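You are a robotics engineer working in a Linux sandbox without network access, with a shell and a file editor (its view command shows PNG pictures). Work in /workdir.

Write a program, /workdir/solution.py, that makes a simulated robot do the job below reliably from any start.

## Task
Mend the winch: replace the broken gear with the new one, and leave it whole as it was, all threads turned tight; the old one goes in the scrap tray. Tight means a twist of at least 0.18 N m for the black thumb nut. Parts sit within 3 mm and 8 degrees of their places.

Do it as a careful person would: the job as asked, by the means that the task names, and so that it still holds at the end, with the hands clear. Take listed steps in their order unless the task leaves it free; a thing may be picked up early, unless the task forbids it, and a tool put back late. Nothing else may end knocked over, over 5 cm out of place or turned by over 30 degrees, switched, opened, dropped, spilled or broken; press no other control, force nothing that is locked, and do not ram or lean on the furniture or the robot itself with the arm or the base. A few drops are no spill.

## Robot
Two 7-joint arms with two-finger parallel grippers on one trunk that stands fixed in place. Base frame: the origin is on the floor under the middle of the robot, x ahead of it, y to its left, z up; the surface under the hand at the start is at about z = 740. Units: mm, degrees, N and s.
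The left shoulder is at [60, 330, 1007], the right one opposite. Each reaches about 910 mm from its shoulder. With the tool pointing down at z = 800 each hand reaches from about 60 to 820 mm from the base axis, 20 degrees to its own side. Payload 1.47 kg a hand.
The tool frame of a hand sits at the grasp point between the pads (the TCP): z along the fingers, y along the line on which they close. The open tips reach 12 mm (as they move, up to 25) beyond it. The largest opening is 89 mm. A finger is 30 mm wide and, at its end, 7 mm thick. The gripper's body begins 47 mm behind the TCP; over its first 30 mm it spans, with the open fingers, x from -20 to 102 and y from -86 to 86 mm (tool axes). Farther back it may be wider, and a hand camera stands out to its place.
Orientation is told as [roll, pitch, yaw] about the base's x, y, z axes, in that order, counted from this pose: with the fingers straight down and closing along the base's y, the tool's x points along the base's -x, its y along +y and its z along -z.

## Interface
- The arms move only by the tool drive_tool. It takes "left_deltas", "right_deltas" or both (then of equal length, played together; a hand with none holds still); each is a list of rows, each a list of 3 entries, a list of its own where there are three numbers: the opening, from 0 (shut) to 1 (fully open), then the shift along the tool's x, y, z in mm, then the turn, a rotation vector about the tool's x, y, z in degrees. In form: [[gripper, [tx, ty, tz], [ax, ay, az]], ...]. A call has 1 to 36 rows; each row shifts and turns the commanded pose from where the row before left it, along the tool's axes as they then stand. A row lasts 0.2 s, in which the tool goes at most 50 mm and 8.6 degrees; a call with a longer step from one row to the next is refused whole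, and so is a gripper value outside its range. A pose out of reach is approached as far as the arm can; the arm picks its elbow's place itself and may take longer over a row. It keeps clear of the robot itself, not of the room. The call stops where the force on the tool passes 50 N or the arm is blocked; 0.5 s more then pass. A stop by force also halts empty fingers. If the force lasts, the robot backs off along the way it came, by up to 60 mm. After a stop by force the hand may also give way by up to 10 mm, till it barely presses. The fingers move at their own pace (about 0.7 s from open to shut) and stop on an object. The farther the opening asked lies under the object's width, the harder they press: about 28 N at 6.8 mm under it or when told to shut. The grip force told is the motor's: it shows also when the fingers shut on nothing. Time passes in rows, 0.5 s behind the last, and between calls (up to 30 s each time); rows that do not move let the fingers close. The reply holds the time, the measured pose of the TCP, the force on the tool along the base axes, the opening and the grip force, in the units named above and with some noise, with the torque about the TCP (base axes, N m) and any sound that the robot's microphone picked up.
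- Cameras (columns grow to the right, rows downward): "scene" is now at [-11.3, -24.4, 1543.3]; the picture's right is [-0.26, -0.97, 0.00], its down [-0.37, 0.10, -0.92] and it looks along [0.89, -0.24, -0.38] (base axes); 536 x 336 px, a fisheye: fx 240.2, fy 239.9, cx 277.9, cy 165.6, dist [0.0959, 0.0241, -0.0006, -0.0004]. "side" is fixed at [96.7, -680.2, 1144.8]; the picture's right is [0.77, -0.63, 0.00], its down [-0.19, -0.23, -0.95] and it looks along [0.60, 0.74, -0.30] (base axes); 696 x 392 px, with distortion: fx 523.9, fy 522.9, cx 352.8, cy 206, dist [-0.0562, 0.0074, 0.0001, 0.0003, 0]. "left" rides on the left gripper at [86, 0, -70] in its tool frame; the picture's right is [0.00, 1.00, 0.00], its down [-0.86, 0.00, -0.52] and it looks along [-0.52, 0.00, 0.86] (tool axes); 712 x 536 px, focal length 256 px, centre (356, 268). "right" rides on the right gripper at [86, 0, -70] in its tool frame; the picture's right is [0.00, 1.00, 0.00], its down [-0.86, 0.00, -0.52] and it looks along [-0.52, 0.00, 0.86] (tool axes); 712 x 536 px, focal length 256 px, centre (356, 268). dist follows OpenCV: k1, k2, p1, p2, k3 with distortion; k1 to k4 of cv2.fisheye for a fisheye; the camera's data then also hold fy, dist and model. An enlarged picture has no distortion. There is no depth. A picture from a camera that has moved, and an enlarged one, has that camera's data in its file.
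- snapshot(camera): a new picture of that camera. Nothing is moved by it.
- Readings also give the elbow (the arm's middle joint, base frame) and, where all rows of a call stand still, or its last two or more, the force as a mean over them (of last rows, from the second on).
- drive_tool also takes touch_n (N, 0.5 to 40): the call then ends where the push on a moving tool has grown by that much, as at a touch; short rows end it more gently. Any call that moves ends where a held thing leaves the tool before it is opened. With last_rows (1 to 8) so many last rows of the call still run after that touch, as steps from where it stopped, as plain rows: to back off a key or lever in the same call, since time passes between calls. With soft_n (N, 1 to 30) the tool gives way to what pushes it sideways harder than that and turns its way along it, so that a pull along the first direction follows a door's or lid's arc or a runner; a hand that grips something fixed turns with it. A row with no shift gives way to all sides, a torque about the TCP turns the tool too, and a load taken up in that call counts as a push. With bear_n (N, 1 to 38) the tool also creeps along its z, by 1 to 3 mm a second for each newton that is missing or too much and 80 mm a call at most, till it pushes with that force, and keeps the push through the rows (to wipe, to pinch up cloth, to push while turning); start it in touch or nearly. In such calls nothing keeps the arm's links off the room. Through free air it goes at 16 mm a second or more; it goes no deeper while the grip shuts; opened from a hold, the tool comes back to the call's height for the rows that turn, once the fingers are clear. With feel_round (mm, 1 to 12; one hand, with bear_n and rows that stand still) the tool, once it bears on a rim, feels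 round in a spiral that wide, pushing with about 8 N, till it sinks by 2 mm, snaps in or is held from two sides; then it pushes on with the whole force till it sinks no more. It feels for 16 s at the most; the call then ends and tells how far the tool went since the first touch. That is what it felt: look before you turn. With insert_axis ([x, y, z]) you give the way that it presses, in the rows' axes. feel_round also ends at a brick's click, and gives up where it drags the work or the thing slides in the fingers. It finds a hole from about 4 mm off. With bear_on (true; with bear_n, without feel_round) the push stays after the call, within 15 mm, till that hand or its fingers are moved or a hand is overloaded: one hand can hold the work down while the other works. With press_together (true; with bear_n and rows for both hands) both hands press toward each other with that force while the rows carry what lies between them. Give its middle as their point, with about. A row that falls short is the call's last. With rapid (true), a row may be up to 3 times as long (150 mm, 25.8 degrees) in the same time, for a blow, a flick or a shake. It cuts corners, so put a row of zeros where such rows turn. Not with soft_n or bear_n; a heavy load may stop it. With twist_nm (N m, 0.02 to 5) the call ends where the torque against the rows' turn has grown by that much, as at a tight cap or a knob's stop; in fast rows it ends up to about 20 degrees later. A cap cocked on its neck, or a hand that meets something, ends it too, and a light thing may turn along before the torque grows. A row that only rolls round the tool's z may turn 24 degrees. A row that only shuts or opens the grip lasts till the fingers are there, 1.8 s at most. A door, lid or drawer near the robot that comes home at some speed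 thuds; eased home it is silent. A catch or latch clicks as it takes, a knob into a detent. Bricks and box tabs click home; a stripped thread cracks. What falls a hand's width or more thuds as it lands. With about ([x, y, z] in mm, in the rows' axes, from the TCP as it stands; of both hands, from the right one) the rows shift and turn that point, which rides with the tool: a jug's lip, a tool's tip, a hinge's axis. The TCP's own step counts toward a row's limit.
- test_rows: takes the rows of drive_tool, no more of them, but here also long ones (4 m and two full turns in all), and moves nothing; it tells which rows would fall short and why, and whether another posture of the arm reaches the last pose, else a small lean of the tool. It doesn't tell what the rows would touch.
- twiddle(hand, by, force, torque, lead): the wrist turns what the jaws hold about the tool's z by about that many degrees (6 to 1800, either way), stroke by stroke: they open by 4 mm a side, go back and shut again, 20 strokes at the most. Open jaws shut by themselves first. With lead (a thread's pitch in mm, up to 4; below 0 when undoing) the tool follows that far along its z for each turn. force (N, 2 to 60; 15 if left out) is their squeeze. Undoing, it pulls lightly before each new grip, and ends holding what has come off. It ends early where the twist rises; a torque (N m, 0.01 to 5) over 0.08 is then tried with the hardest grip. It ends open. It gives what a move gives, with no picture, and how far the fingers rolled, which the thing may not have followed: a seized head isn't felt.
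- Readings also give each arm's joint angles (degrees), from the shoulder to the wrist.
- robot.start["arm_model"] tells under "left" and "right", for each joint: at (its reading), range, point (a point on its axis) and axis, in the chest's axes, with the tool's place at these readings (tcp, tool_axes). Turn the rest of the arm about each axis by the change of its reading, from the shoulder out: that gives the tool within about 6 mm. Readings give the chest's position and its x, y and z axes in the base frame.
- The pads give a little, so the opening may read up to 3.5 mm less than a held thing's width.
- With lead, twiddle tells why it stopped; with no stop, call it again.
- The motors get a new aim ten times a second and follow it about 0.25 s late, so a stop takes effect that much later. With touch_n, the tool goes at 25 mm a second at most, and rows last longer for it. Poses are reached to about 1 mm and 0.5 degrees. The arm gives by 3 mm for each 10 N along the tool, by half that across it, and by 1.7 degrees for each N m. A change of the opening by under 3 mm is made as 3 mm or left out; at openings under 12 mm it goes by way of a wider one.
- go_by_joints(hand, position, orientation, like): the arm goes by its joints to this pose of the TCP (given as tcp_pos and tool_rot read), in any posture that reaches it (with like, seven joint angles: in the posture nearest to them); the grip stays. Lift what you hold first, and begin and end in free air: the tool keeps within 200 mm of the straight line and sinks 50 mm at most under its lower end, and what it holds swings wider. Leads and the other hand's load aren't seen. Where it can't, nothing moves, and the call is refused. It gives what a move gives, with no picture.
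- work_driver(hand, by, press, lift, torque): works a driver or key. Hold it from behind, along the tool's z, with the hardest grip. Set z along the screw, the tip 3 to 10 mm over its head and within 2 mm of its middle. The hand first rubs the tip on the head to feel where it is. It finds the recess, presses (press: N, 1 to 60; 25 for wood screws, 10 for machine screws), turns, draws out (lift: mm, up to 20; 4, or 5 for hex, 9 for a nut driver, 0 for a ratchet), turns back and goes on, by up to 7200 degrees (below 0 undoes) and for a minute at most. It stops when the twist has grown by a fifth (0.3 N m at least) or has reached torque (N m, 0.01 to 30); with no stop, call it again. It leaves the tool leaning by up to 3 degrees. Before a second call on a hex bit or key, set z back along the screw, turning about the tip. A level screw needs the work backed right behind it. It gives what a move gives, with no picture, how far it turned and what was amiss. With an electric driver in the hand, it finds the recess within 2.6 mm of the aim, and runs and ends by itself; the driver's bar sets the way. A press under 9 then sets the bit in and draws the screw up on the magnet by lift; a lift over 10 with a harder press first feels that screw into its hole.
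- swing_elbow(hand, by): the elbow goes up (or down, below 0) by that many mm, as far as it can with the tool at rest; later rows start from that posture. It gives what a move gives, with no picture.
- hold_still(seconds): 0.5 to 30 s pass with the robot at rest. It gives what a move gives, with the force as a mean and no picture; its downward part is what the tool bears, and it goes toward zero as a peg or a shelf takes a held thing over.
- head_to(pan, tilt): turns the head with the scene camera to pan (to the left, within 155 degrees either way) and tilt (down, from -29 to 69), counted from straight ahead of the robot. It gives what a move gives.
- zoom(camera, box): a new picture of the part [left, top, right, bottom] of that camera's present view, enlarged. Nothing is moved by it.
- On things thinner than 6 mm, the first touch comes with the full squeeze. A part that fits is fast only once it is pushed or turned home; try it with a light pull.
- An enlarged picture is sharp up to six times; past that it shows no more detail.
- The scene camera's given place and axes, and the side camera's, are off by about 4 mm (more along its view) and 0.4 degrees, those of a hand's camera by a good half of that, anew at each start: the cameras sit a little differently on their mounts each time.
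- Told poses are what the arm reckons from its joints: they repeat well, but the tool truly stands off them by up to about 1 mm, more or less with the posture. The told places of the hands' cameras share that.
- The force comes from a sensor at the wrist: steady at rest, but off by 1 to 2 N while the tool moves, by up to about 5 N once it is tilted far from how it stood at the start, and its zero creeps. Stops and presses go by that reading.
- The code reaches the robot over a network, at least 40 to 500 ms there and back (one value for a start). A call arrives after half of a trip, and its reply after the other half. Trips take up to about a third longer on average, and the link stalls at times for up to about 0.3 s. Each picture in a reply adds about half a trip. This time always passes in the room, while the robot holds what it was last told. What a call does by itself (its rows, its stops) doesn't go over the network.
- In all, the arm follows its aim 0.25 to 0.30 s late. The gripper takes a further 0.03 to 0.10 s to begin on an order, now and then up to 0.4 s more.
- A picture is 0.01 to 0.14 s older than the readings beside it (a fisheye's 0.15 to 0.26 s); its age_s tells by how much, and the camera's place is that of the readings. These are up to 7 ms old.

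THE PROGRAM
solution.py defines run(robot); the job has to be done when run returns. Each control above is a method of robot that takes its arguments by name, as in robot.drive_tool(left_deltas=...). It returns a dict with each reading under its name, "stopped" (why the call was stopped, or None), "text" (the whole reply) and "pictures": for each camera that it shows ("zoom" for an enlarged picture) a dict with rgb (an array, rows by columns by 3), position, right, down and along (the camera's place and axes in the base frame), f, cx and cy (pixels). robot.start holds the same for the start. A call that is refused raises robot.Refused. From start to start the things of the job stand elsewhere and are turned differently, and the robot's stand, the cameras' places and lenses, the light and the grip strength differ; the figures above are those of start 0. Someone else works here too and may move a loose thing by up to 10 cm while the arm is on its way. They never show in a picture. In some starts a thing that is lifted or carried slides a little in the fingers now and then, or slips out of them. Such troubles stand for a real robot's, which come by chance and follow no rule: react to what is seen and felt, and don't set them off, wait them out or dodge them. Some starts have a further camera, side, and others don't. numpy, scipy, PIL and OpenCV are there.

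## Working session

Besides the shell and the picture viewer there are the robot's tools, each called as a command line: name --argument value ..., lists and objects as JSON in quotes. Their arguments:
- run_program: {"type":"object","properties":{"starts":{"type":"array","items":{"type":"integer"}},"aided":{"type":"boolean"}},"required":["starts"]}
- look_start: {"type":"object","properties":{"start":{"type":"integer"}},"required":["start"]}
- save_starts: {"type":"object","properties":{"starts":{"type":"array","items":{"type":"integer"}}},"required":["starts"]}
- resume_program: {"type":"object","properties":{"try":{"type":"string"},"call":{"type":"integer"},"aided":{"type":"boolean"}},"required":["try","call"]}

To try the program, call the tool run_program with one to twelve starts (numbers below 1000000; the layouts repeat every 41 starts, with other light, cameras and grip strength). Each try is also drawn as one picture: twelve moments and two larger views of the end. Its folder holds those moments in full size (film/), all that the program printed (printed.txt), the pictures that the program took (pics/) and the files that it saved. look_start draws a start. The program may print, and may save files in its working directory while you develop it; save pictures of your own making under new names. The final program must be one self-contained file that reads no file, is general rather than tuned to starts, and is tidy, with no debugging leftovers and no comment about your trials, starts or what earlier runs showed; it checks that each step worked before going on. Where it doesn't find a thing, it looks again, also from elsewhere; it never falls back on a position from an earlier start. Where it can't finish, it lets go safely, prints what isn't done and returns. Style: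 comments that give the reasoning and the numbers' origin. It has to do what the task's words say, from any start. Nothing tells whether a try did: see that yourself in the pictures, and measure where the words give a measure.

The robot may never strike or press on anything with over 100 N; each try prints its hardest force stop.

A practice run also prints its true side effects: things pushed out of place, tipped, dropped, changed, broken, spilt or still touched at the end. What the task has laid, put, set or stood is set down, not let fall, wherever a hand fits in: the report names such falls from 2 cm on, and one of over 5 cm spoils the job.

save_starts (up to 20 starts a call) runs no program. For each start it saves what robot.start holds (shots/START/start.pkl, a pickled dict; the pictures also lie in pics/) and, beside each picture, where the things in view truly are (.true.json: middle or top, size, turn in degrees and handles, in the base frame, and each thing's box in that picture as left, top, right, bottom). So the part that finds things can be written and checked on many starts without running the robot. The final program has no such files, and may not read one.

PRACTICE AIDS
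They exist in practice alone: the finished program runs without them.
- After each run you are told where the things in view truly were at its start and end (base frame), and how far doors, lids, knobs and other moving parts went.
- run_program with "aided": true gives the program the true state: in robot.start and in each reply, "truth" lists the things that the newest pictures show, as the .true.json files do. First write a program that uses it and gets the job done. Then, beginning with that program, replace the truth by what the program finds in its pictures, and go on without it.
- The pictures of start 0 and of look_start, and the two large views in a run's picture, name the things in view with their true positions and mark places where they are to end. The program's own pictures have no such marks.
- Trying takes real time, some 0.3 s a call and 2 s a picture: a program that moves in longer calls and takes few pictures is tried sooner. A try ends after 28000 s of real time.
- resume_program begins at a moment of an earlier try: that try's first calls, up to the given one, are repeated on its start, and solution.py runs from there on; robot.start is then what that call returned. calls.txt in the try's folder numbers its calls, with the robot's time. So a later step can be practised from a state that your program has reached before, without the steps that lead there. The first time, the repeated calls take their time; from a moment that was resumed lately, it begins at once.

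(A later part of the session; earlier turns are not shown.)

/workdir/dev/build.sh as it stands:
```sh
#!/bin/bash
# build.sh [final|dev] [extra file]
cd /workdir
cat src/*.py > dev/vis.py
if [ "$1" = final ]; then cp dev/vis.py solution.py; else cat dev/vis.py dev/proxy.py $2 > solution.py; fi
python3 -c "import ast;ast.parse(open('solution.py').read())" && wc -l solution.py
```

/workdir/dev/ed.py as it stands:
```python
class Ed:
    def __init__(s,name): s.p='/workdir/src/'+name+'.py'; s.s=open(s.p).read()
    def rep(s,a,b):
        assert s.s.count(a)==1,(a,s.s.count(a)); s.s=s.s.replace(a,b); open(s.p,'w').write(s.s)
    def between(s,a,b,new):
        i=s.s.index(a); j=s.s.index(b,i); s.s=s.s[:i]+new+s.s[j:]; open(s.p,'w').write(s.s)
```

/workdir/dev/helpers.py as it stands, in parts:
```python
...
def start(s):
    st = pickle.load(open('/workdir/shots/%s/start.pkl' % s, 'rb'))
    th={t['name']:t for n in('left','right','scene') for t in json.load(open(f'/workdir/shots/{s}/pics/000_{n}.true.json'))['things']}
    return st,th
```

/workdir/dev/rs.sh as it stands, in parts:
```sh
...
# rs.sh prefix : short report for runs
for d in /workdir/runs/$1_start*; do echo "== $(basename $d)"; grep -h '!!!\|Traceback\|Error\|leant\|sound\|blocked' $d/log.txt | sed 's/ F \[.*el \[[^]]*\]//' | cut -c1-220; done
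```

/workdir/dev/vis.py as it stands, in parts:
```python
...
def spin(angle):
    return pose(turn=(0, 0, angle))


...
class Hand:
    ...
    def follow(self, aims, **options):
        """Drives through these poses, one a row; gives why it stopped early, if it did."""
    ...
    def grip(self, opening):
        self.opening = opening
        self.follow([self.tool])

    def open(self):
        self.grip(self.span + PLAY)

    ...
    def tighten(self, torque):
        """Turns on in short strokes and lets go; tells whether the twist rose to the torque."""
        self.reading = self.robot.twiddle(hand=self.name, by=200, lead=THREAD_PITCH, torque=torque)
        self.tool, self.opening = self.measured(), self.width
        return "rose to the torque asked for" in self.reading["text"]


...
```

View /workdir/runs/023_start101/film.png

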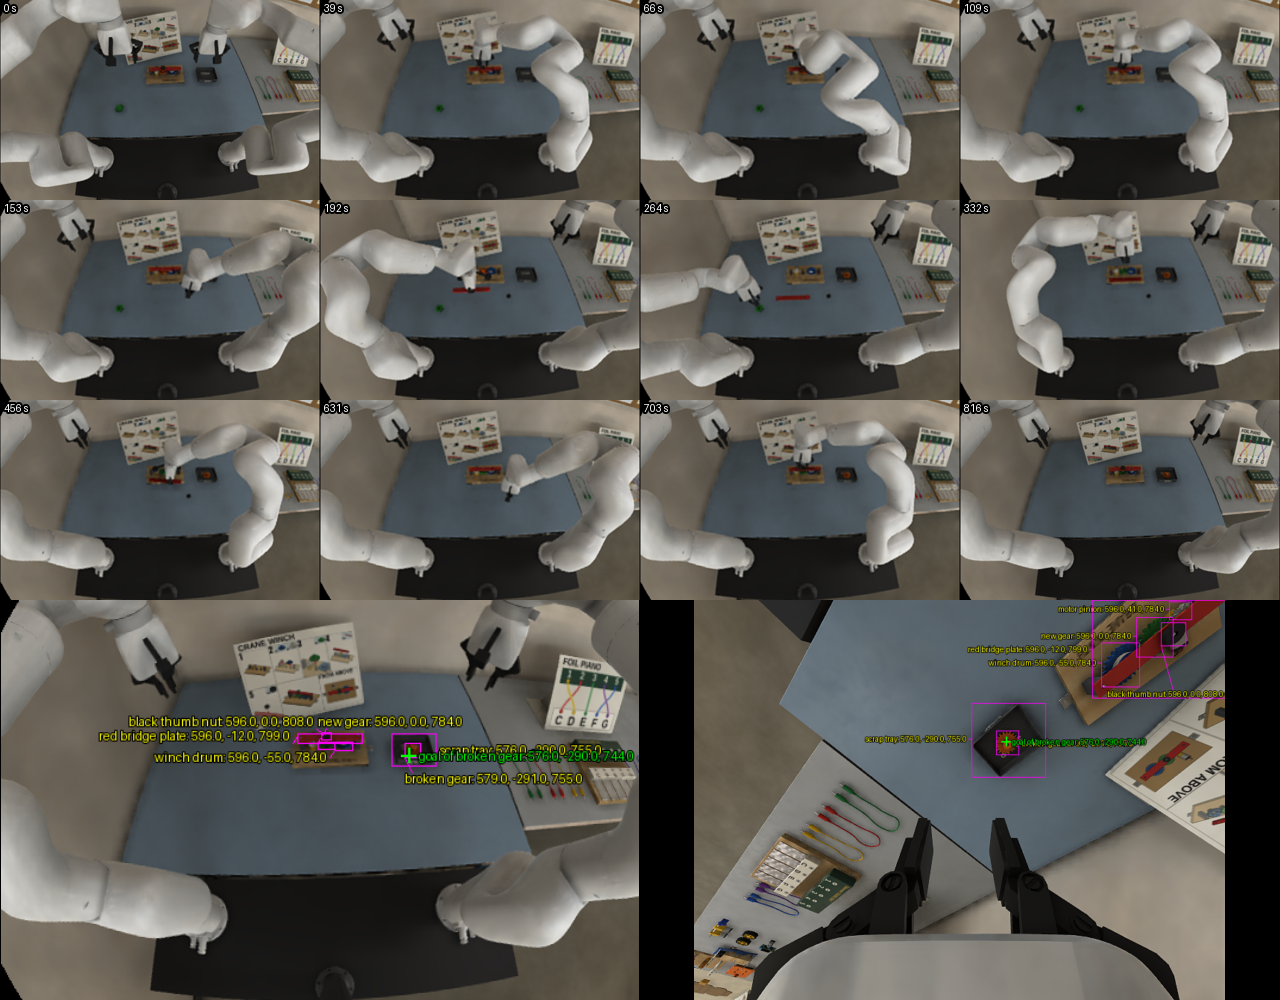

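```bash
cd /workdir; for s in 91 93 92 100; do echo == $s; grep -n "twidd" -B12 -A8 runs/023_start$s/log.txt | sed 's/q7 \([-0-9.]*\) el \[[^]]*\]/q7 \1/' | cut -c1-250 | grep -v "snapshot\|zoom"; done
```

```text
== 91
436- 372.4    #237 r drive 1  [644.9, -99.5, 831.1] [-0.1, 0.4, -18.4] F [0.4, -0.6, 0.0] Tz 0.02 w 25.5 q7 -130.3 
437- 375.6    #238 r drive 13 {'twist_nm': 0.12} [646.0, -100.7, 830.6] [0.0, -0.2, 101.3] F [0.8, -2.5, 0.1] Tz 0.03 w 25.5 q7 90.2 
438- 376.7    #239 r drive 1  [645.5, -99.5, 830.6] [0.0, -0.2, 101.7] F [-0.3, -0.4, 0.2] Tz 0.01 w 38.8 q7 90.0 
439- 379.9    #240 r drive 13  [645.3, -99.4, 829.7] [0.0, 0.2, -18.2] F [-0.4, 0.1, -0.2] Tz 0.0 w 38.8 q7 -130.4 
440- 380.9    #241 r drive 1  [645.3, -99.4, 830.2] [0.0, 0.1, -18.3] F [-0.4, -1.0, -0.2] Tz 0.01 w 25.5 q7 -130.4 
441- 384.1    #242 r drive 13 {'twist_nm': 0.12} [646.1, -100.6, 829.5] [0.1, -0.1, 101.4] F [2.6, -2.6, 0.0] Tz 0.05 w 25.5 q7 90.9 
442- 385.1    #243 r drive 1  [645.6, -98.9, 829.8] [0.0, -0.1, 101.3] F [-0.3, -0.2, 0.3] Tz 0.0 w 38.8 q7 91.1 
443- 388.4    #244 r drive 13  [645.6, -99.0, 830.3] [0.3, 0.3, -18.2] F [0.0, -0.4, 0.0] Tz 0.0 w 38.8 q7 -130.0 
444- 389.4    #245 r drive 1  [645.5, -99.7, 829.8] [0.2, 0.4, -18.3] F [-0.3, -1.6, 0.4] Tz 0.04 w 24.0 q7 -129.9 
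445- 390.4    #246 r drive 13 {'twist_nm': 0.12} [645.5, -99.6, 829.8] [0.1, 0.4, -34.2] F [1.0, 0.5, 0.3] Tz -0.07 w 24.0 q7 -115.2 ['stopped in row 3 (right hand): the torque grew by the amount asked; the commanded pose is now the measured one']
446- 391.4    #247 r drive 1  [645.5, -99.6, 829.9] [0.1, 0.4, -34.1] F [0.1, -0.2, 0.1] Tz 0.0 w 38.5 q7 -115.2 
447- 393.4    #248 r drive 7  [645.9, -99.8, 830.0] [-0.5, 0.2, -138.6] F [0.2, -0.3, -0.1] Tz 0.01 w 38.5 q7 -19.3 
448: 405.3    #249 r twidd 0 {'by': 200, 'lead': 1.0, 'torque': 0.33} [646.0, -99.6, 830.1] [-0.2, 0.0, -151.8] F [0.0, -0.3, 0.2] Tz 0.0 w 39.2 q7 -6.7 ['fingers rolled: 1.0', 'strokes: 2', 'stopped: the twist at the wrist rose to the torque asked f
449- 406.2    #250 r drive 1  [646.0, -99.6, 830.0] [-0.2, 0.0, -151.8] F [0.0, -0.3, 0.3] Tz 0.0 w 39.2 q7 -6.7 
450- 408.6    #251 r drive 9 {'touch_n': 20} [645.6, -100.0, 855.1] [-0.2, 0.0, -151.8] F [-0.2, -0.3, -0.1] Tz 0.0 w 39.2 q7 -6.7 
451- 409.8    #252 r drive 3  [646.3, -100.1, 910.6] [-0.2, 0.0, -151.8] F [-0.2, -0.4, -0.2] Tz 0.0 w 39.2 q7 -6.7 
454- 409.8   FIT board share 0.65 [ 646.04 -100.4   740.18] yaw 0.0 tilt 0.0
455- 409.8   FIT see_again black thumb nut n 1 share 0.96 [ 646.04 -100.4   801.88] yaw 0.0 tilt 0.0 moved [ 0.   0.  -0.3  0.   0.   0. ] TRUE [646.0, -100.0, 808.0] yaw -121.0 tilt 0 z [802.0, 815.0]
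456- 409.8   FIT see_again red bridge plate n 1 share 0.87 [ 646.48 -100.11  795.7 ] yaw 0.0 tilt 0.2 moved [ 0.44  0.29 -0.29 -0.35 -0.18  0.02] TRUE [646.0, -112.0, 799.0] yaw -90.0 tilt 0 z [796.0, 802.0]
== 93
654- 501.3    #279 l drive 1  [696.3, 50.9, 831.2] [-0.1, -0.4, -103.6] F [0.1, 0.0, 0.3] Tz 0.0 w 24.1 q7 90.8 
655- 504.7    #280 l drive 13 {'twist_nm': 0.12} [696.1, 50.5, 830.7] [0.0, 0.2, 16.3] F [0.3, -1.6, 0.7] Tz -0.02 w 24.1 q7 -134.6 
656- 505.9    #281 l drive 1  [696.2, 51.1, 830.4] [0.0, 0.2, 16.4] F [-0.3, -0.6, 0.4] Tz 0.0 w 38.5 q7 -134.6 
657- 509.3    #282 l drive 13  [696.0, 50.5, 829.8] [0.1, -0.1, -103.6] F [0.3, -0.4, 0.2] Tz -0.01 w 38.5 q7 91.0 
658- 510.6    #283 l drive 1  [696.1, 50.8, 830.8] [0.1, -0.1, -103.6] F [0.0, -0.6, 0.7] Tz 0.0 w 25.5 q7 91.1 
659- 514.0    #284 l drive 13 {'twist_nm': 0.12} [696.1, 50.7, 830.0] [0.0, 0.2, 16.5] F [0.8, -1.0, 0.5] Tz 0.02 w 25.5 q7 -134.2 
660- 515.2    #285 l drive 1  [696.3, 51.2, 830.0] [0.0, 0.2, 16.5] F [-0.1, -0.4, 0.5] Tz 0.0 w 38.9 q7 -134.3 
661- 518.7    #286 l drive 13  [696.1, 51.4, 829.7] [0.0, -0.2, -103.5] F [-0.1, -0.6, 0.4] Tz 0.0 w 38.9 q7 91.3 
662- 520.1    #287 l drive 1  [696.0, 51.1, 829.4] [0.0, -0.2, -103.6] F [-1.3, 0.2, 0.7] Tz 0.01 w 25.5 q7 91.2 
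663- 521.3    #288 l drive 13 {'twist_nm': 0.12} [696.2, 51.1, 829.4] [0.0, -0.2, -121.2] F [0.1, 0.4, 0.1] Tz 0.02 w 24.1 q7 74.8 ['stopped in row 3 (left hand): the torque grew by the amount asked; the commanded pose is now the measured one']
664- 522.4    #289 l drive 1  [696.2, 51.1, 829.4] [0.0, -0.2, -121.2] F [0.4, -0.2, 0.1] Tz 0.0 w 38.5 q7 74.8 
665- 524.6    #290 l drive 7  [695.7, 51.1, 829.2] [0.1, -0.1, 136.2] F [0.1, -0.3, 0.4] Tz 0.0 w 38.5 q7 -21.2 
666: 536.2    #291 l twidd 0 {'by': 200, 'lead': 1.0, 'torque': 0.33} [696.0, 50.6, 829.6] [0.2, -0.2, 132.1] F [-0.4, -0.2, 0.2] Tz 0.0 w 38.9 q7 -24.9 ['fingers rolled: 1.0', 'strokes: 2', 'stopped: the twist at the wrist rose to the torque asked f
667- 537.2    #292 l drive 1  [696.0, 50.6, 829.6] [0.2, -0.2, 132.1] F [-0.3, -0.4, 0.0] Tz 0.0 w 38.9 q7 -24.9 
668- 539.8    #293 l drive 9 {'touch_n': 20} [696.0, 50.5, 854.9] [0.2, -0.2, 132.1] F [-0.1, -0.1, 0.2] Tz -0.01 w 38.9 q7 -24.8 
669- 541.2    #294 l drive 3  [691.3, 53.0, 910.3] [0.2, -0.2, 132.1] F [0.0, 0.1, 0.2] Tz -0.01 w 38.9 q7 -24.7 
672- 541.2   FIT board share 0.87 [696.61  51.13 740.26] yaw 0.0 tilt 0.0
673- 541.2   FIT see_again black thumb nut n 1 share 0.92 [696.61  51.13 802.39] yaw 0.0 tilt 0.0 moved [0.   0.   0.13 0.   0.   0.  ] TRUE [696.0, 50.0, 808.0] yaw -55.0 tilt 0 z [802.0, 815.0]
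674- 541.2   FIT see_again red bridge plate n 1 share 0.80 [696.55  50.88 796.18] yaw -0.2 tilt 0.4 moved [-0.06 -0.24 -0.13 -0.04 -0.05  0.12] TRUE [696.0, 37.0, 799.0] yaw -90.0 tilt 0 z [796.0, 802.0]
== 92
506- 467.1    #261 r drive 1  [646.9, -0.5, 830.5] [0.0, -0.2, -10.9] F [0.6, 0.2, -0.4] Tz 0.02 w 25.6 q7 -135.2 
507- 470.6    #262 r drive 13 {'twist_nm': 0.12} [646.4, 0.1, 829.8] [0.1, -0.1, 109.1] F [0.5, -0.3, -0.2] Tz 0.04 w 25.6 q7 87.3 
508- 471.8    #263 r drive 1  [646.4, 0.2, 829.9] [0.1, -0.1, 109.1] F [0.1, -0.2, -0.5] Tz 0.01 w 38.4 q7 87.3 
509- 475.3    #264 r drive 13  [646.7, -0.7, 829.7] [0.1, -0.1, -10.9] F [-0.1, -0.2, -0.4] Tz 0.01 w 38.4 q7 -135.6 
510- 476.4    #265 r drive 1  [646.6, -0.5, 829.8] [0.1, -0.1, -10.8] F [-0.9, -0.9, 0.2] Tz 0.02 w 25.6 q7 -135.7 
511- 480.6    #266 r drive 13 {'twist_nm': 0.12} [646.2, -0.3, 828.7] [-0.2, -0.1, 109.1] F [0.0, -0.8, -0.4] Tz 0.1 w 25.6 q7 87.1 
512- 481.8    #267 r drive 1  [646.3, -0.2, 828.9] [-0.2, -0.1, 109.1] F [0.1, -0.4, -0.4] Tz 0.01 w 38.4 q7 87.1 
513- 485.1    #268 r drive 13  [646.9, 0.3, 829.2] [-0.1, -0.2, -10.6] F [0.2, -0.2, -0.3] Tz 0.01 w 38.4 q7 -136.0 
514- 486.4    #269 r drive 1  [646.7, -0.6, 829.3] [-0.2, -0.2, -10.7] F [-0.1, -0.4, -0.1] Tz 0.0 w 24.0 q7 -135.8 
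515- 487.5    #270 r drive 13 {'twist_nm': 0.12} [646.8, -0.7, 829.2] [-0.1, 0.0, -18.9] F [-1.1, -0.8, 0.6] Tz -0.02 w 24.0 q7 -128.1 ['stopped in row 2 (right hand): the torque grew by the amount asked; the commanded pose is now the measured one']
516- 489.0    #271 r drive 1  [646.8, -0.7, 829.3] [0.0, 0.0, -18.8] F [-0.1, -0.2, -0.4] Tz 0.01 w 37.9 q7 -128.2 
517- 491.3    #272 r drive 7  [646.7, -0.8, 829.4] [0.2, 0.1, -130.9] F [0.2, -0.2, -0.3] Tz 0.01 w 37.9 q7 -24.8 
518: 505.3    #273 r twidd 0 {'by': 200, 'lead': 1.0, 'torque': 0.33} [646.4, -0.2, 827.9] [0.1, -0.2, -138.4] F [0.1, -0.2, -0.4] Tz 0.01 w 39.1 q7 -16.9 ['fingers rolled: 31.0', 'strokes: 2', 'stopped: the twist at the wrist rose to the torque aske
519- 506.2    #274 r drive 1  [646.4, -0.2, 827.9] [0.1, -0.2, -138.4] F [0.1, -0.3, -0.4] Tz 0.01 w 39.1 q7 -16.9 
520- 508.7    #275 r drive 9 {'touch_n': 20} [646.4, -0.1, 853.7] [0.1, -0.2, -138.4] F [-0.1, -0.3, -0.5] Tz 0.01 w 39.1 q7 -16.7 
521- 510.1    #276 r drive 3  [646.5, -0.2, 908.2] [0.1, -0.2, -138.5] F [0.1, -0.2, -0.4] Tz 0.01 w 39.1 q7 -16.1 
524- 510.1   FIT board share 0.94 [646.59  -0.62 740.16] yaw -0.1 tilt 0.0
525- 510.1   FIT see_again black thumb nut n 1 share 0.99 [646.59  -0.62 802.35] yaw -0.1 tilt 0.0 moved [0.   0.   0.19 0.   0.   0.  ] TRUE [646.0, 0.0, 808.0] yaw 121.0 tilt 0 z [802.0, 815.0]
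526- 510.1   FIT see_again red bridge plate n 1 share 0.84 [646.77  -0.36 795.58] yaw 0.0 tilt 0.2 moved [ 0.19  0.26 -0.57 -0.3  -0.02 -0.02] TRUE [646.0, -12.0, 799.0] yaw -90.0 tilt 0 z [796.0, 802.0]
== 100
449- 386.6    #244 r drive 1  [696.2, -49.4, 830.6] [-0.1, -0.1, -16.2] F [0.4, 0.5, 0.2] Tz 0.01 w 25.6 q7 -136.7 
450- 389.8    #245 r drive 13 {'twist_nm': 0.12} [696.2, -49.4, 829.8] [0.1, 0.1, 103.6] F [-1.2, -0.6, 0.3] Tz -0.01 w 25.6 q7 89.8 
451- 390.7    #246 r drive 1  [696.3, -49.4, 829.9] [0.1, 0.1, 103.7] F [0.7, 0.3, 0.2] Tz 0.02 w 38.4 q7 89.8 
452- 394.0    #247 r drive 13  [696.3, -48.9, 830.0] [-0.1, 0.1, -16.1] F [0.8, 0.3, 0.3] Tz 0.01 w 38.4 q7 -136.9 
453- 395.0    #248 r drive 1  [695.9, -49.4, 830.3] [-0.2, 0.1, -16.0] F [0.4, -0.4, 0.2] Tz 0.02 w 25.6 q7 -136.9 
454- 398.2    #249 r drive 13 {'twist_nm': 0.12} [696.4, -49.9, 829.6] [0.1, -0.1, 103.9] F [-1.5, -2.4, 2.0] Tz 0.13 w 25.6 q7 89.4 
455- 399.1    #250 r drive 1  [695.8, -48.8, 829.1] [0.1, -0.1, 103.9] F [0.6, 0.3, 0.4] Tz 0.01 w 38.7 q7 89.5 
456- 402.5    #251 r drive 13  [696.4, -49.6, 829.4] [-0.1, 0.1, -15.9] F [0.4, 0.5, 0.4] Tz 0.0 w 38.7 q7 -137.1 
457- 403.6    #252 r drive 1  [696.3, -49.7, 829.3] [-0.2, 0.1, -15.9] F [1.3, 0.4, 0.3] Tz 0.02 w 24.0 q7 -137.0 
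458- 404.6    #253 r drive 13 {'twist_nm': 0.12} [696.3, -49.7, 829.3] [-0.1, 0.1, -24.4] F [-0.7, 0.1, 0.8] Tz -0.1 w 24.0 q7 -128.9 ['stopped in row 2 (right hand): the torque grew by the amount asked; the commanded pose is now the measured one']
459- 405.5    #254 r drive 1  [696.3, -49.7, 829.4] [-0.1, 0.1, -24.4] F [0.4, 0.2, 0.3] Tz 0.02 w 38.4 q7 -128.9 
460- 407.5    #255 r drive 7  [696.7, -50.0, 829.4] [-0.3, -0.2, -136.3] F [0.8, 0.1, -0.1] Tz 0.02 w 38.4 q7 -23.3 
461: 421.3    #256 r twidd 0 {'by': 200, 'lead': 1.0, 'torque': 0.33} [696.2, -49.4, 829.1] [0.0, -0.2, -133.6] F [0.6, 0.8, 0.2] Tz 0.0 w 39.2 q7 -25.2 ['fingers rolled: 30.0', 'strokes: 2', 'stopped: the twist at the wrist rose to the torque asked 
462- 422.1    #257 r drive 1  [696.2, -49.4, 829.1] [0.0, -0.2, -133.6] F [0.7, 0.8, 0.3] Tz 0.0 w 39.2 q7 -25.2 
463- 424.5    #258 r drive 9 {'touch_n': 20} [696.1, -49.3, 854.5] [0.0, -0.2, -133.6] F [0.9, 0.3, -0.2] Tz 0.01 w 39.7 q7 -25.0 
464- 425.6    #259 r drive 3  [691.7, -51.4, 909.6] [0.0, -0.2, -133.6] F [0.5, 0.4, 0.4] Tz 0.0 w 39.2 q7 -24.7 
467- 425.6   FIT board share 0.90 [696.27 -49.54 740.18] yaw -0.1 tilt 0.0
468- 425.6   FIT see_again black thumb nut n 1 share 0.95 [696.27 -49.54 802.2 ] yaw -0.1 tilt 0.0 moved [0.   0.   0.02 0.   0.   0.  ] TRUE [696.0, -50.0, 808.0] yaw 116.0 tilt 0 z [802.0, 815.0]
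469- 425.6   FIT see_again red bridge plate n 1 share 0.80 [696.25 -50.1  794.75] yaw -0.4 tilt 0.4 moved [-0.02 -0.56 -0.59 -0.25 -0.03  0.1 ] TRUE [696.0, -63.0, 799.0] yaw -90.0 tilt 0 z [796.0, 802.0]
```

```bash
cd /workdir; grep -n "twiddle" runs/023_start91/calls.txt runs/023_start93/calls.txt runs/023_start100/calls.txt | cut -c1-200; cat > dev/x_tq2.py <<'EOF'

def run(robot):
    name = min(("left", "right"), key=lambda n: robot.start[n + "_tcp_pos"][2])
    hand = Hand(robot, name)
    hand.opening = hand.width
    hand.span = 26
    def yaw():
        r = robot.snapshot(camera=name)
        return [(t['yaw'], t['centre']) for t in r.get('truth', []) if 'thumb' in t['name']]
    print('start', yaw())
    def hard(angle):
        hand.grip(0); hand.grip(0)
        out = []
        z0 = robot.hold_still(seconds=1)[name + '_ft_torque'][2]
        for i in range(angle):
            hand.follow([hand.tool @ spin(1)] * 2)
            out.append(round(hand.reading[name + '_ft_torque'][2] - z0, 2))
        hand.open()
        print('z0', z0, out, yaw())
    for tq in (0.2, 0.25, 0.33, 0.33, 0.4):
        ok = hand.tighten(tq)
        print(tq, ok, [l for l in hand.reading['text'].split('\n') if 'rolled' in l or 'stopped' in l or 'sound' in l], yaw())
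    hard(10)
EOF
dev/build.sh dev dev/x_tq2.py
```

```text
runs/023_start91/calls.txt:249:249 405.3 s twiddle
runs/023_start93/calls.txt:291:291 536.2 s twiddle
runs/023_start100/calls.txt:256:256 421.3 s twiddle
1502 solution.py
```

resume_program --try "023_start91" --call 249 --aided true

```text
start 91: the program ran to its end; ended at 478 s after 26 calls; force stops 0; side effects: none; picture: runs/024_start91/film.png
truly, at the start (base frame, mm): motor pinion middle [646.0, -60.0, 784.0], turned -90.0 degrees; winch drum middle [646.0, -155.0, 784.0], turned -90.0 degrees; new gear middle [487.0, 22.0, 751.0], turned 21.0 degrees; red bridge plate middle [646.0, -113.0, 799.0], turned -90.0 degrees; black thumb nut middle [646.0, -100.0, 808.0], turned -90.0 degrees; broken gear middle [648.0, -100.0, 784.0], turned -90.0 degrees; scrap top [626.0, -390.0, 744.0], turned -90.0 degrees; scrap tray middle [626.0, -390.0, 755.0], turned -90.0 degrees; winch leaflet middle [879.0, -231.0, 873.0], turned -92.0 degrees
truly, at the end (base frame, mm): motor pinion middle [646.0, -60.0, 784.0], turned -90.0 degrees; winch drum middle [646.0, -155.0, 784.0], turned -90.0 degrees; new gear middle [646.0, -100.0, 784.0], turned -54.0 degrees; red bridge plate middle [646.0, -112.0, 799.0], turned -90.0 degrees; black thumb nut middle [646.0, -100.0, 808.0], turned -137.0 degrees; broken gear middle [627.0, -390.0, 755.0], turned -48.0 degrees; scrap top [626.0, -390.0, 744.0], turned -90.0 degrees; winch leaflet middle [879.0, -231.0, 873.0], turned -92.0 degrees; scrap tray middle [626.0, -390.0, 755.0], turned -90.0 degrees
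start [(-121.0, [646.0, -100.0, 808.0])]
0.2 True ['fingers rolled: 0.0', 'stopped: the twist at the wrist rose to the torque asked for'] [(-127.0, [646.0, -100.0, 808.0])]
0.25 True ['fingers rolled: 1.0', 'stopped: the twist at the wrist rose to the torque asked for'] [(-132.0, [646.0, -100.0, 808.0])]
0.33 True ['fingers rolled: 1.0', 'stopped: the twist at the wrist rose to the torque asked for'] [(-133.0, [646.0, -100.0, 808.0])]
0.33 True ['fingers rolled: 1.0', 'stopped: the twist at the wrist rose to the torque asked for'] [(-134.0, [646.0, -100.0, 808.0])]
0.4 True ['fingers rolled: 1.0', 'stopped: the twist at the wrist rose to the torque asked for'] [(-134.0, [646.0, -100.0, 808.0])]
z0 0.09 [0.27, 0.34, 0.33, 0.42, 0.44, 0.26, 0.22, 0.36, 0.18, 0.36] [(-137.0, [646.0, -100.0, 808.0])]
```

resume_program --try "023_start93" --call 291 --aided true

```text
start 93: the program ran to its end; ended at 617 s after 26 calls; force stops 0; side effects: none; picture: runs/025_start93/film.png
truly, at the start (base frame, mm): motor pinion middle [696.0, 91.0, 784.0], turned -90.0 degrees; winch drum middle [696.0, -5.0, 784.0], turned -90.0 degrees; new gear middle [483.0, 157.0, 751.0], turned 158.0 degrees; red bridge plate middle [696.0, 37.0, 799.0], turned -90.0 degrees; black thumb nut middle [696.0, 50.0, 808.0], turned -90.0 degrees; broken gear middle [698.0, 50.0, 784.0], turned -90.0 degrees; scrap top [676.0, -240.0, 744.0], turned -90.0 degrees; scrap tray middle [676.0, -240.0, 755.0], turned -90.0 degrees
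truly, at the end (base frame, mm): motor pinion middle [696.0, 91.0, 784.0], turned -90.0 degrees; winch drum middle [696.0, -5.0, 784.0], turned -90.0 degrees; new gear middle [696.0, 51.0, 784.0], turned -144.0 degrees; red bridge plate middle [696.0, 37.0, 799.0], turned -90.0 degrees; black thumb nut middle [696.0, 50.0, 808.0], turned -73.0 degrees; broken gear middle [678.0, -239.0, 755.0], turned -50.0 degrees; scrap top [676.0, -240.0, 744.0], turned -90.0 degrees; winch leaflet middle [908.0, 74.0, 873.0], turned -73.0 degrees; scrap tray middle [676.0, -240.0, 755.0], turned -90.0 degrees
start [(-55.0, [696.0, 50.0, 808.0])]
0.2 True ['fingers rolled: 0.0', 'stopped: the twist at the wrist rose to the torque asked for'] [(-55.0, [696.0, 50.0, 808.0])]
0.25 True ['fingers rolled: 0.0', 'stopped: the twist at the wrist rose to the torque asked for'] [(-55.0, [696.0, 50.0, 808.0])]
0.33 True ['fingers rolled: 29.0', 'stopped: the twist at the wrist rose to the torque asked for'] [(-61.0, [696.0, 50.0, 808.0])]
0.33 True ['fingers rolled: 1.0', 'stopped: the twist at the wrist rose to the torque asked for'] [(-65.0, [696.0, 50.0, 808.0])]
0.4 True ['fingers rolled: 1.0', 'stopped: the twist at the wrist rose to the torque asked for'] [(-69.0, [696.0, 50.0, 808.0])]
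z0 0.04 [0.27, 0.35, 0.45, 0.41, 0.41, 0.37, 0.39, 0.29, 0.39, 0.35] [(-73.0, [696.0, 50.0, 808.0])]
```

resume_program --try "023_start100" --call 256 --aided true

```text
start 100: the program ran to its end; ended at 493 s after 26 calls; force stops 0; side effects: none; picture: runs/026_start100/film.png
truly, at the start (base frame, mm): motor pinion middle [696.0, -9.0, 784.0], turned -90.0 degrees; winch drum middle [696.0, -105.0, 784.0], turned -90.0 degrees; new gear middle [565.0, 262.0, 751.0], turned -119.0 degrees; red bridge plate middle [696.0, -63.0, 799.0], turned -90.0 degrees; black thumb nut middle [696.0, -50.0, 808.0], turned -90.0 degrees; broken gear middle [698.0, -50.0, 784.0], turned -90.0 degrees; scrap top [676.0, -340.0, 744.0], turned -90.0 degrees; scrap tray middle [676.0, -340.0, 755.0], turned -90.0 degrees
truly, at the end (base frame, mm): motor pinion middle [696.0, -9.0, 784.0], turned -88.0 degrees; winch drum middle [696.0, -105.0, 784.0], turned -90.0 degrees; new gear middle [696.0, -50.0, 784.0], turned -57.0 degrees; red bridge plate middle [696.0, -63.0, 799.0], turned -90.0 degrees; black thumb nut middle [696.0, -50.0, 808.0], turned 102.0 degrees; broken gear middle [678.0, -340.0, 755.0], turned -50.0 degrees; scrap top [676.0, -340.0, 744.0], turned -90.0 degrees; winch leaflet middle [950.0, -48.0, 873.0], turned -89.0 degrees; scrap tray middle [676.0, -340.0, 755.0], turned -90.0 degrees
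start [(116.0, [696.0, -50.0, 808.0])]
0.2 True ['fingers rolled: 0.0', 'stopped: the twist at the wrist rose to the torque asked for'] [(114.0, [696.0, -50.0, 808.0])]
0.25 True ['fingers rolled: 0.0', 'stopped: the twist at the wrist rose to the torque asked for'] [(112.0, [696.0, -50.0, 808.0])]
0.33 True ['fingers rolled: 1.0', 'stopped: the twist at the wrist rose to the torque asked for'] [(110.0, [696.0, -50.0, 808.0])]
0.33 True ['fingers rolled: 1.0', 'stopped: the twist at the wrist rose to the torque asked for'] [(108.0, [696.0, -50.0, 808.0])]
0.4 True ['fingers rolled: 1.0', 'stopped: the twist at the wrist rose to the torque asked for'] [(105.0, [696.0, -50.0, 808.0])]
z0 0.02 [0.3, 0.37, 0.42, 0.35, 0.44, 0.32, 0.36, 0.47, 0.29, 0.29] [(102.0, [696.0, -50.0, 808.0])]
```

```bash
cd /workdir; cat > dev/x_tq2.py <<'EOF'

def run(robot):
    name = min(("left", "right"), key=lambda n: robot.start[n + "_tcp_pos"][2])
    hand = Hand(robot, name)
    hand.opening = hand.width
    hand.span = 26
    def yaw():
        r = robot.snapshot(camera=name)
        return [t['yaw'] for t in r.get('truth', []) if 'thumb' in t['name']]
    def tz():
        return robot.hold_still(seconds=0.5)[name + '_ft_torque'][2]
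    z0 = tz()
    print('start', yaw(), z0)
    hand.grip(0); hand.grip(0)
    print('gripped', yaw(), tz() - z0, hand.width)
    out = []
    for i in range(22):
        hand.follow([hand.tool @ spin(1)])
        a = hand.reading[name + '_ft_torque'][2] - z0
        out.append('%d: %.2f %.2f %s' % (i + 1, a, tz() - z0, yaw()))
    print(' | '.join(out))
    out = []
    for i in range(30):
        hand.follow([hand.tool @ spin(-2)])
        a = hand.reading[name + '_ft_torque'][2] - z0
        out.append('%d: %.2f %.2f %s' % (-2 * (i + 1), a, tz() - z0, yaw()))
    print(' | '.join(out))
EOF
dev/build.sh dev dev/x_tq2.py
```

```text
1506 solution.py
```

resume_program --try "023_start91" --call 249 --aided true

```text
start 91: the program ran to its end; ended at 520 s after 162 calls; force stops 0; side effects: wn nut is still touched; picture: runs/027_start91/film.png
truly, at the start (base frame, mm): motor pinion middle [646.0, -60.0, 784.0], turned -90.0 degrees; winch drum middle [646.0, -155.0, 784.0], turned -90.0 degrees; new gear middle [487.0, 22.0, 751.0], turned 21.0 degrees; red bridge plate middle [646.0, -113.0, 799.0], turned -90.0 degrees; black thumb nut middle [646.0, -100.0, 808.0], turned -90.0 degrees; broken gear middle [648.0, -100.0, 784.0], turned -90.0 degrees; scrap top [626.0, -390.0, 744.0], turned -90.0 degrees; scrap tray middle [626.0, -390.0, 755.0], turned -90.0 degrees; winch leaflet middle [879.0, -231.0, 873.0], turned -92.0 degrees
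truly, at the end (base frame, mm): motor pinion middle [646.0, -60.0, 784.0], turned -90.0 degrees; winch drum middle [646.0, -155.0, 784.0], turned -90.0 degrees; new gear middle [646.0, -100.0, 784.0], turned -54.0 degrees; red bridge plate middle [646.0, -112.0, 799.0], turned -90.0 degrees; black thumb nut middle [646.0, -100.0, 808.0], turned -93.0 degrees; broken gear middle [627.0, -390.0, 755.0], turned -48.0 degrees; scrap top [626.0, -390.0, 744.0], turned -90.0 degrees; winch leaflet middle [879.0, -231.0, 873.0], turned -92.0 degrees; scrap tray middle [626.0, -390.0, 755.0], turned -90.0 degrees
start [-121.0] 0.0
gripped [-121.0] 0.07 25.2
1: 0.34 0.16 [-122.0] | 2: 0.39 0.21 [-122.0] | 3: 0.42 0.23 [-123.0] | 4: 0.37 0.18 [-124.0] | 5: 0.46 0.19 [-124.0] | 6: 0.34 0.15 [-125.0] | 7: 0.45 0.19 [-125.0] | 8: 0.44 0.28 [-126.0] | 9: 0.37 0.12 [-126.0] | 10: 0.38 0.10 [-127.0] | 11: 0.27 0.31 [-127.0] | 12: 0.28 0.21 [-127.0] | 13: 0.31 0.10 [-128.0] | 14: 0.25 0.11 [-128.0] | 15: 0.31 0.28 [-128.0] | 16: 0.28 0.10 [-128.0] | 17: 0.17 0.23 [-129.0] | 18: 0.35 0.04 [-129.0] | 19: 0.31 0.21 [-129.0] | 20: 0.32 0.25 [-129.0] | 21: 0.33 0.13 [-130.0] | 22: 0.28 0.18 [-130.0]
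-2: -0.15 -0.09 [-130.0] | -4: -0.15 -0.09 [-129.0] | -6: -0.11 -0.04 [-129.0] | -8: -0.12 -0.07 [-129.0] | -10: -0.12 -0.08 [-129.0] | -12: -0.13 -0.02 [-129.0] | -14: -0.04 0.07 [-129.0] | -16: -0.07 0.09 [-129.0] | -18: 0.02 0.07 [-129.0] | -20: -0.06 0.05 [-129.0] | -22: -0.12 0.03 [-129.0] | -24: -0.07 -0.03 [-128.0] | -26: -0.41 -0.22 [-127.0] | -28: -0.17 -0.15 [-125.0] | -30: -0.31 -0.09 [-123.0] | -32: -0.32 -0.21 [-121.0] | -34: -0.27 -0.08 [-119.0] | -36: -0.17 -0.16 [-117.0] | -38: -0.17 -0.02 [-115.0] | -40: -0.15 -0.07 [-113.0] | -42: -0.22 -0.03 [-111.0] | -44: -0.16 -0.03 [-109.0] | -46: -0.10 -0.04 [-107.0] | -48: -0.12 -0.09 [-105.0] | -50: -0.09 -0.03 [-103.0] | -52: -0.06 -0.04 [-101.0] | -54: -0.08 -0.03 [-99.0] | -56: -0.07 0.02 [-97.0] | -58: -0.06 0.00 [-95.0] | -60: -0.05 -0.04 [-93.0]
```

resume_program --try "023_start93" --call 291 --aided true

```text
start 93: the program ran to its end; ended at 678 s after 162 calls; force stops 0; side effects: wn nut is still touched; picture: runs/028_start93/film.png
truly, at the start (base frame, mm): motor pinion middle [696.0, 91.0, 784.0], turned -90.0 degrees; winch drum middle [696.0, -5.0, 784.0], turned -90.0 degrees; new gear middle [483.0, 157.0, 751.0], turned 158.0 degrees; red bridge plate middle [696.0, 37.0, 799.0], turned -90.0 degrees; black thumb nut middle [696.0, 50.0, 808.0], turned -90.0 degrees; broken gear middle [698.0, 50.0, 784.0], turned -90.0 degrees; scrap top [676.0, -240.0, 744.0], turned -90.0 degrees; scrap tray middle [676.0, -240.0, 755.0], turned -90.0 degrees
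truly, at the end (base frame, mm): motor pinion middle [696.0, 91.0, 784.0], turned -90.0 degrees; winch drum middle [696.0, -5.0, 784.0], turned -90.0 degrees; new gear middle [696.0, 51.0, 784.0], turned -144.0 degrees; red bridge plate middle [696.0, 37.0, 799.0], turned -90.0 degrees; black thumb nut middle [696.0, 50.0, 809.0], turned -2.0 degrees; broken gear middle [678.0, -239.0, 755.0], turned -50.0 degrees; scrap top [676.0, -240.0, 744.0], turned -90.0 degrees; winch leaflet middle [908.0, 74.0, 873.0], turned -73.0 degrees; scrap tray middle [676.0, -240.0, 755.0], turned -90.0 degrees
start [-55.0] 0.0
gripped [-55.0] 0.0 25.5
1: 0.23 0.10 [-56.0] | 2: 0.28 0.16 [-56.0] | 3: 0.29 0.11 [-57.0] | 4: 0.32 0.13 [-57.0] | 5: 0.33 0.21 [-57.0] | 6: 0.32 0.15 [-58.0] | 7: 0.29 0.16 [-58.0] | 8: 0.22 0.18 [-58.0] | 9: 0.29 0.10 [-59.0] | 10: 0.28 0.19 [-59.0] | 11: 0.28 0.12 [-59.0] | 12: 0.10 0.04 [-59.0] | 13: 0.19 0.03 [-59.0] | 14: 0.15 0.15 [-60.0] | 15: 0.25 0.00 [-60.0] | 16: 0.18 0.08 [-60.0] | 17: 0.16 0.00 [-60.0] | 18: 0.22 0.03 [-60.0] | 19: 0.14 0.01 [-60.0] | 20: 0.15 -0.08 [-60.0] | 21: 0.10 0.07 [-60.0] | 22: 0.16 0.13 [-60.0]
-2: -0.29 -0.04 [-60.0] | -4: -0.29 0.01 [-58.0] | -6: -0.29 -0.18 [-56.0] | -8: -0.20 0.00 [-54.0] | -10: -0.18 0.04 [-52.0] | -12: -0.24 -0.13 [-50.0] | -14: -0.15 -0.13 [-48.0] | -16: -0.11 -0.04 [-47.0] | -18: -0.15 0.00 [-44.0] | -20: -0.16 -0.09 [-42.0] | -22: -0.18 0.00 [-40.0] | -24: -0.07 -0.05 [-38.0] | -26: -0.11 -0.04 [-36.0] | -28: -0.07 -0.04 [-34.0] | -30: -0.09 -0.05 [-32.0] | -32: -0.06 -0.04 [-30.0] | -34: -0.06 -0.03 [-28.0] | -36: -0.06 -0.03 [-26.0] | -38: -0.05 -0.03 [-24.0] | -40: -0.04 -0.03 [-22.0] | -42: -0.05 -0.03 [-20.0] | -44: -0.04 -0.03 [-18.0] | -46: -0.04 -0.03 [-16.0] | -48: -0.04 -0.03 [-14.0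] | -50: -0.04 -0.04 [-12.0] | -52: -0.03 -0.02 [-10.0] | -54: -0.03 -0.02 [-8.0] | -56: -0.03 -0.04 [-6.0] | -58: -0.04 -0.04 [-4.0] | -60: -0.04 -0.03 [-2.0]
```

resume_program --try "023_start100" --call 256 --aided true

```text
start 100: the program ran to its end; ended at 526 s after 162 calls; force stops 0; side effects: wn nut is still touched; picture: runs/029_start100/film.png
truly, at the start (base frame, mm): motor pinion middle [696.0, -9.0, 784.0], turned -90.0 degrees; winch drum middle [696.0, -105.0, 784.0], turned -90.0 degrees; new gear middle [565.0, 262.0, 751.0], turned -119.0 degrees; red bridge plate middle [696.0, -63.0, 799.0], turned -90.0 degrees; black thumb nut middle [696.0, -50.0, 808.0], turned -90.0 degrees; broken gear middle [698.0, -50.0, 784.0], turned -90.0 degrees; scrap top [676.0, -340.0, 744.0], turned -90.0 degrees; scrap tray middle [676.0, -340.0, 755.0], turned -90.0 degrees
truly, at the end (base frame, mm): motor pinion middle [696.0, -9.0, 784.0], turned -88.0 degrees; winch drum middle [696.0, -105.0, 784.0], turned -90.0 degrees; new gear middle [696.0, -50.0, 784.0], turned -57.0 degrees; red bridge plate middle [696.0, -63.0, 799.0], turned -90.0 degrees; black thumb nut middle [696.0, -50.0, 808.0], turned 150.0 degrees; broken gear middle [678.0, -340.0, 755.0], turned -50.0 degrees; scrap top [676.0, -340.0, 744.0], turned -90.0 degrees; winch leaflet middle [950.0, -48.0, 873.0], turned -89.0 degrees; scrap tray middle [676.0, -340.0, 755.0], turned -90.0 degrees
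start [116.0] 0.0
gripped [116.0] -0.06 24.3
1: 0.36 0.21 [116.0] | 2: 0.45 0.28 [115.0] | 3: 0.30 0.14 [114.0] | 4: 0.33 0.24 [113.0] | 5: 0.35 0.20 [112.0] | 6: 0.49 0.19 [111.0] | 7: 0.52 0.28 [111.0] | 8: 0.47 0.18 [110.0] | 9: 0.53 0.19 [109.0] | 10: 0.47 0.30 [109.0] | 11: 0.54 0.29 [108.0] | 12: 0.53 0.29 [107.0] | 13: 0.50 0.23 [107.0] | 14: 0.43 0.28 [106.0] | 15: 0.47 0.24 [106.0] | 16: 0.47 0.18 [105.0] | 17: 0.52 0.27 [105.0] | 18: 0.44 0.32 [105.0] | 19: 0.29 0.19 [104.0] | 20: 0.50 0.32 [104.0] | 21: 0.47 0.37 [103.0] | 22: 0.49 0.28 [103.0]
-2: -0.12 0.04 [103.0] | -4: -0.05 0.02 [103.0] | -6: -0.02 0.12 [103.0] | -8: 0.10 0.13 [103.0] | -10: -0.13 0.01 [103.0] | -12: -0.27 -0.22 [104.0] | -14: -0.38 -0.24 [105.0] | -16: -0.38 -0.19 [106.0] | -18: -0.44 -0.09 [108.0] | -20: -0.44 -0.17 [110.0] | -22: -0.39 -0.15 [112.0] | -24: -0.23 -0.19 [114.0] | -26: -0.29 -0.15 [115.0] | -28: -0.33 -0.18 [117.0] | -30: -0.24 -0.15 [120.0] | -32: -0.28 -0.14 [121.0] | -34: -0.22 -0.15 [124.0] | -36: -0.22 -0.11 [126.0] | -38: -0.14 -0.06 [128.0] | -40: -0.20 -0.03 [130.0] | -42: -0.14 0.03 [132.0] | -44: -0.08 0.00 [134.0] | -46: -0.16 0.07 [136.0] | -48: -0.12 -0.02 [138.0] | -50: -0.08 -0.02 [140.0] | -52: -0.05 0.00 [142.0] | -54: -0.04 -0.02 [144.0] | -56: -0.04 0.01 [146.0] | -58: -0.02 0.00 [148.0] | -60: -0.04 0.01 [150.0]
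```

```bash
cd /workdir/dev; python3 - <<'EOF'
from ed import Ed
e=Ed('f_job')
e.rep('''        # 0.18 N m is asked for, and the reading is noisy. The pads slip at about 0.45, and
        # sooner if the grip is weak.
        tight = hand.tighten(0.33) or hand.tighten(0.25)
''','''        # 0.18 N m is asked for, and the wrist reads up to 0.1 more than stays in the nut; a second
        # go adds to it. The pads slip at about 0.45, and sooner if the grip is weak.
        tight = any([hand.tighten(0.36) for _ in range(2)]) or hand.tighten(0.28)
''')
EOF
cd ..; cat > dev/x_tq2.py <<'EOF'

def run(robot):
    name = min(("left", "right"), key=lambda n: robot.start[n + "_tcp_pos"][2])
    hand = Hand(robot, name)
    hand.opening = hand.width
    hand.span = 26
    def yaw():
        r = robot.snapshot(camera=name)
        return [t['yaw'] for t in r.get('truth', []) if 'thumb' in t['name']]
    print('start', yaw())
    for tq in (0.36, 0.36):
        ok = hand.tighten(tq)
        print(tq, ok, [l for l in hand.reading['text'].split('\n') if 'rolled' in l or 'stopped' in l or 'sound' in l], yaw(), hand.reading[name + '_tcp_pos'])
    hand.grip(0); hand.grip(0)
    out = []
    for i in range(28):
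        hand.follow([hand.tool @ spin(-2)])
        out.append('%.2f %s' % (hand.reading[name + '_ft_torque'][2], yaw()))
    print(' | '.join(out))
    hand.open()
EOF
dev/build.sh dev dev/x_tq2.py; grep -n twiddle runs/023_start{92,95,97}/calls.txt
```

```text
1499 solution.py
runs/023_start92/calls.txt:273:273 505.3 s twiddle
runs/023_start95/calls.txt:261:261 473.5 s twiddle
runs/023_start97/calls.txt:270:270 462.8 s twiddle
```

resume_program --try "023_start91" --call 248 --aided true

```text
start 91: the program ran to its end; ended at 451 s after 64 calls; force stops 0; side effects: none; picture: runs/030_start91/film.png
truly, at the start (base frame, mm): motor pinion middle [646.0, -60.0, 784.0], turned -90.0 degrees; winch drum middle [646.0, -155.0, 784.0], turned -90.0 degrees; new gear middle [487.0, 22.0, 751.0], turned 21.0 degrees; red bridge plate middle [646.0, -113.0, 799.0], turned -90.0 degrees; black thumb nut middle [646.0, -100.0, 808.0], turned -90.0 degrees; broken gear middle [648.0, -100.0, 784.0], turned -90.0 degrees; scrap top [626.0, -390.0, 744.0], turned -90.0 degrees; scrap tray middle [626.0, -390.0, 755.0], turned -90.0 degrees; winch leaflet middle [879.0, -231.0, 873.0], turned -92.0 degrees
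truly, at the end (base frame, mm): motor pinion middle [646.0, -60.0, 784.0], turned -90.0 degrees; winch drum middle [646.0, -155.0, 784.0], turned -90.0 degrees; new gear middle [646.0, -100.0, 784.0], turned -54.0 degrees; red bridge plate middle [646.0, -112.0, 799.0], turned -90.0 degrees; black thumb nut middle [646.0, -100.0, 808.0], turned -77.0 degrees; broken gear middle [627.0, -390.0, 755.0], turned -48.0 degrees; scrap top [626.0, -390.0, 744.0], turned -90.0 degrees; winch leaflet middle [879.0, -231.0, 873.0], turned -92.0 degrees; scrap tray middle [626.0, -390.0, 755.0], turned -90.0 degrees
start [-102.0]
0.36 True ['fingers rolled: 45.0', 'stopped: the twist at the wrist rose to the torque asked for'] [-128.0] [646.4, -100.1, 830.0]
0.36 True ['fingers rolled: 1.0', 'stopped: the twist at the wrist rose to the torque asked for'] [-132.0] [646.9, -100.3, 830.0]
-0.41 [-131.0] | -0.46 [-130.0] | -0.41 [-128.0] | -0.40 [-126.0] | -0.33 [-124.0] | -0.21 [-122.0] | -0.34 [-120.0] | -0.31 [-118.0] | -0.14 [-116.0] | -0.27 [-114.0] | -0.17 [-112.0] | -0.17 [-110.0] | -0.10 [-108.0] | -0.16 [-106.0] | -0.08 [-104.0] | -0.12 [-102.0] | -0.09 [-100.0] | -0.08 [-97.0] | -0.06 [-96.0] | -0.03 [-93.0] | -0.01 [-91.0] | -0.03 [-89.0] | -0.03 [-87.0] | -0.03 [-86.0] | -0.03 [-84.0] | -0.03 [-81.0] | -0.03 [-79.0] | -0.03 [-77.0]
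```

resume_program --try "023_start93" --call 290 --aided true

```text
start 93: the program ran to its end; ended at 593 s after 64 calls; force stops 0; side effects: none; picture: runs/031_start93/film.png
truly, at the start (base frame, mm): motor pinion middle [696.0, 91.0, 784.0], turned -90.0 degrees; winch drum middle [696.0, -5.0, 784.0], turned -90.0 degrees; new gear middle [483.0, 157.0, 751.0], turned 158.0 degrees; red bridge plate middle [696.0, 37.0, 799.0], turned -90.0 degrees; black thumb nut middle [696.0, 50.0, 808.0], turned -90.0 degrees; broken gear middle [698.0, 50.0, 784.0], turned -90.0 degrees; scrap top [676.0, -240.0, 744.0], turned -90.0 degrees; scrap tray middle [676.0, -240.0, 755.0], turned -90.0 degrees
truly, at the end (base frame, mm): motor pinion middle [696.0, 91.0, 784.0], turned -90.0 degrees; winch drum middle [696.0, -5.0, 784.0], turned -90.0 degrees; new gear middle [696.0, 51.0, 784.0], turned -144.0 degrees; red bridge plate middle [696.0, 37.0, 799.0], turned -90.0 degrees; black thumb nut middle [696.0, 50.0, 808.0], turned -14.0 degrees; broken gear middle [678.0, -239.0, 755.0], turned -50.0 degrees; scrap top [676.0, -240.0, 744.0], turned -90.0 degrees; winch leaflet middle [908.0, 74.0, 873.0], turned -73.0 degrees; scrap tray middle [676.0, -240.0, 755.0], turned -90.0 degrees
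start [-53.0]
0.36 True ['fingers rolled: 36.0', 'stopped: the twist at the wrist rose to the torque asked for'] [-65.0] [696.2, 50.8, 829.7]
0.36 True ['fingers rolled: 1.0', 'stopped: the twist at the wrist rose to the torque asked for'] [-69.0] [696.0, 50.4, 829.6]
-0.40 [-69.0] | -0.35 [-67.0] | -0.40 [-65.0] | -0.33 [-63.0] | -0.28 [-61.0] | -0.38 [-59.0] | -0.38 [-57.0] | -0.15 [-55.0] | -0.31 [-53.0] | -0.13 [-51.0] | -0.26 [-49.0] | -0.08 [-47.0] | -0.19 [-45.0] | -0.05 [-43.0] | -0.18 [-41.0] | -0.13 [-39.0] | -0.11 [-37.0] | -0.04 [-35.0] | -0.04 [-33.0] | -0.04 [-31.0] | -0.02 [-28.0] | -0.02 [-26.0] | 0.02 [-24.0] | -0.04 [-22.0] | 0.02 [-20.0] | -0.04 [-18.0] | -0.01 [-16.0] | -0.04 [-14.0]
```

resume_program --try "023_start100" --call 255 --aided true

```text
start 100: the program ran to its end; ended at 460 s after 64 calls; force stops 0; side effects: none; picture: runs/032_start100/film.png
truly, at the start (base frame, mm): motor pinion middle [696.0, -9.0, 784.0], turned -90.0 degrees; winch drum middle [696.0, -105.0, 784.0], turned -90.0 degrees; new gear middle [565.0, 262.0, 751.0], turned -119.0 degrees; red bridge plate middle [696.0, -63.0, 799.0], turned -90.0 degrees; black thumb nut middle [696.0, -50.0, 808.0], turned -90.0 degrees; broken gear middle [698.0, -50.0, 784.0], turned -90.0 degrees; scrap top [676.0, -340.0, 744.0], turned -90.0 degrees; scrap tray middle [676.0, -340.0, 755.0], turned -90.0 degrees
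truly, at the end (base frame, mm): motor pinion middle [696.0, -9.0, 784.0], turned -88.0 degrees; winch drum middle [696.0, -105.0, 784.0], turned -90.0 degrees; new gear middle [696.0, -50.0, 784.0], turned -57.0 degrees; red bridge plate middle [696.0, -63.0, 799.0], turned -90.0 degrees; black thumb nut middle [696.0, -50.0, 808.0], turned 167.0 degrees; broken gear middle [678.0, -340.0, 755.0], turned -50.0 degrees; scrap top [676.0, -340.0, 744.0], turned -90.0 degrees; winch leaflet middle [950.0, -48.0, 873.0], turned -89.0 degrees; scrap tray middle [676.0, -340.0, 755.0], turned -90.0 degrees
start [134.0]
0.36 True ['fingers rolled: 31.0', 'stopped: the twist at the wrist rose to the torque asked for'] [115.0] [696.3, -49.2, 829.6]
0.36 True ['fingers rolled: 1.0', 'stopped: the twist at the wrist rose to the torque asked for'] [112.0] [696.6, -49.0, 829.8]
-0.36 [113.0] | -0.33 [115.0] | -0.29 [117.0] | -0.27 [119.0] | -0.28 [121.0] | -0.22 [123.0] | -0.21 [125.0] | -0.21 [127.0] | -0.15 [129.0] | -0.11 [131.0] | -0.11 [133.0] | -0.04 [135.0] | -0.13 [137.0] | -0.06 [139.0] | -0.05 [141.0] | -0.07 [143.0] | -0.05 [145.0] | -0.05 [147.0] | -0.04 [149.0] | -0.02 [151.0] | -0.04 [153.0] | -0.03 [155.0] | -0.02 [157.0] | -0.01 [160.0] | -0.01 [162.0] | -0.02 [164.0] | -0.02 [166.0] | -0.02 [167.0]
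```

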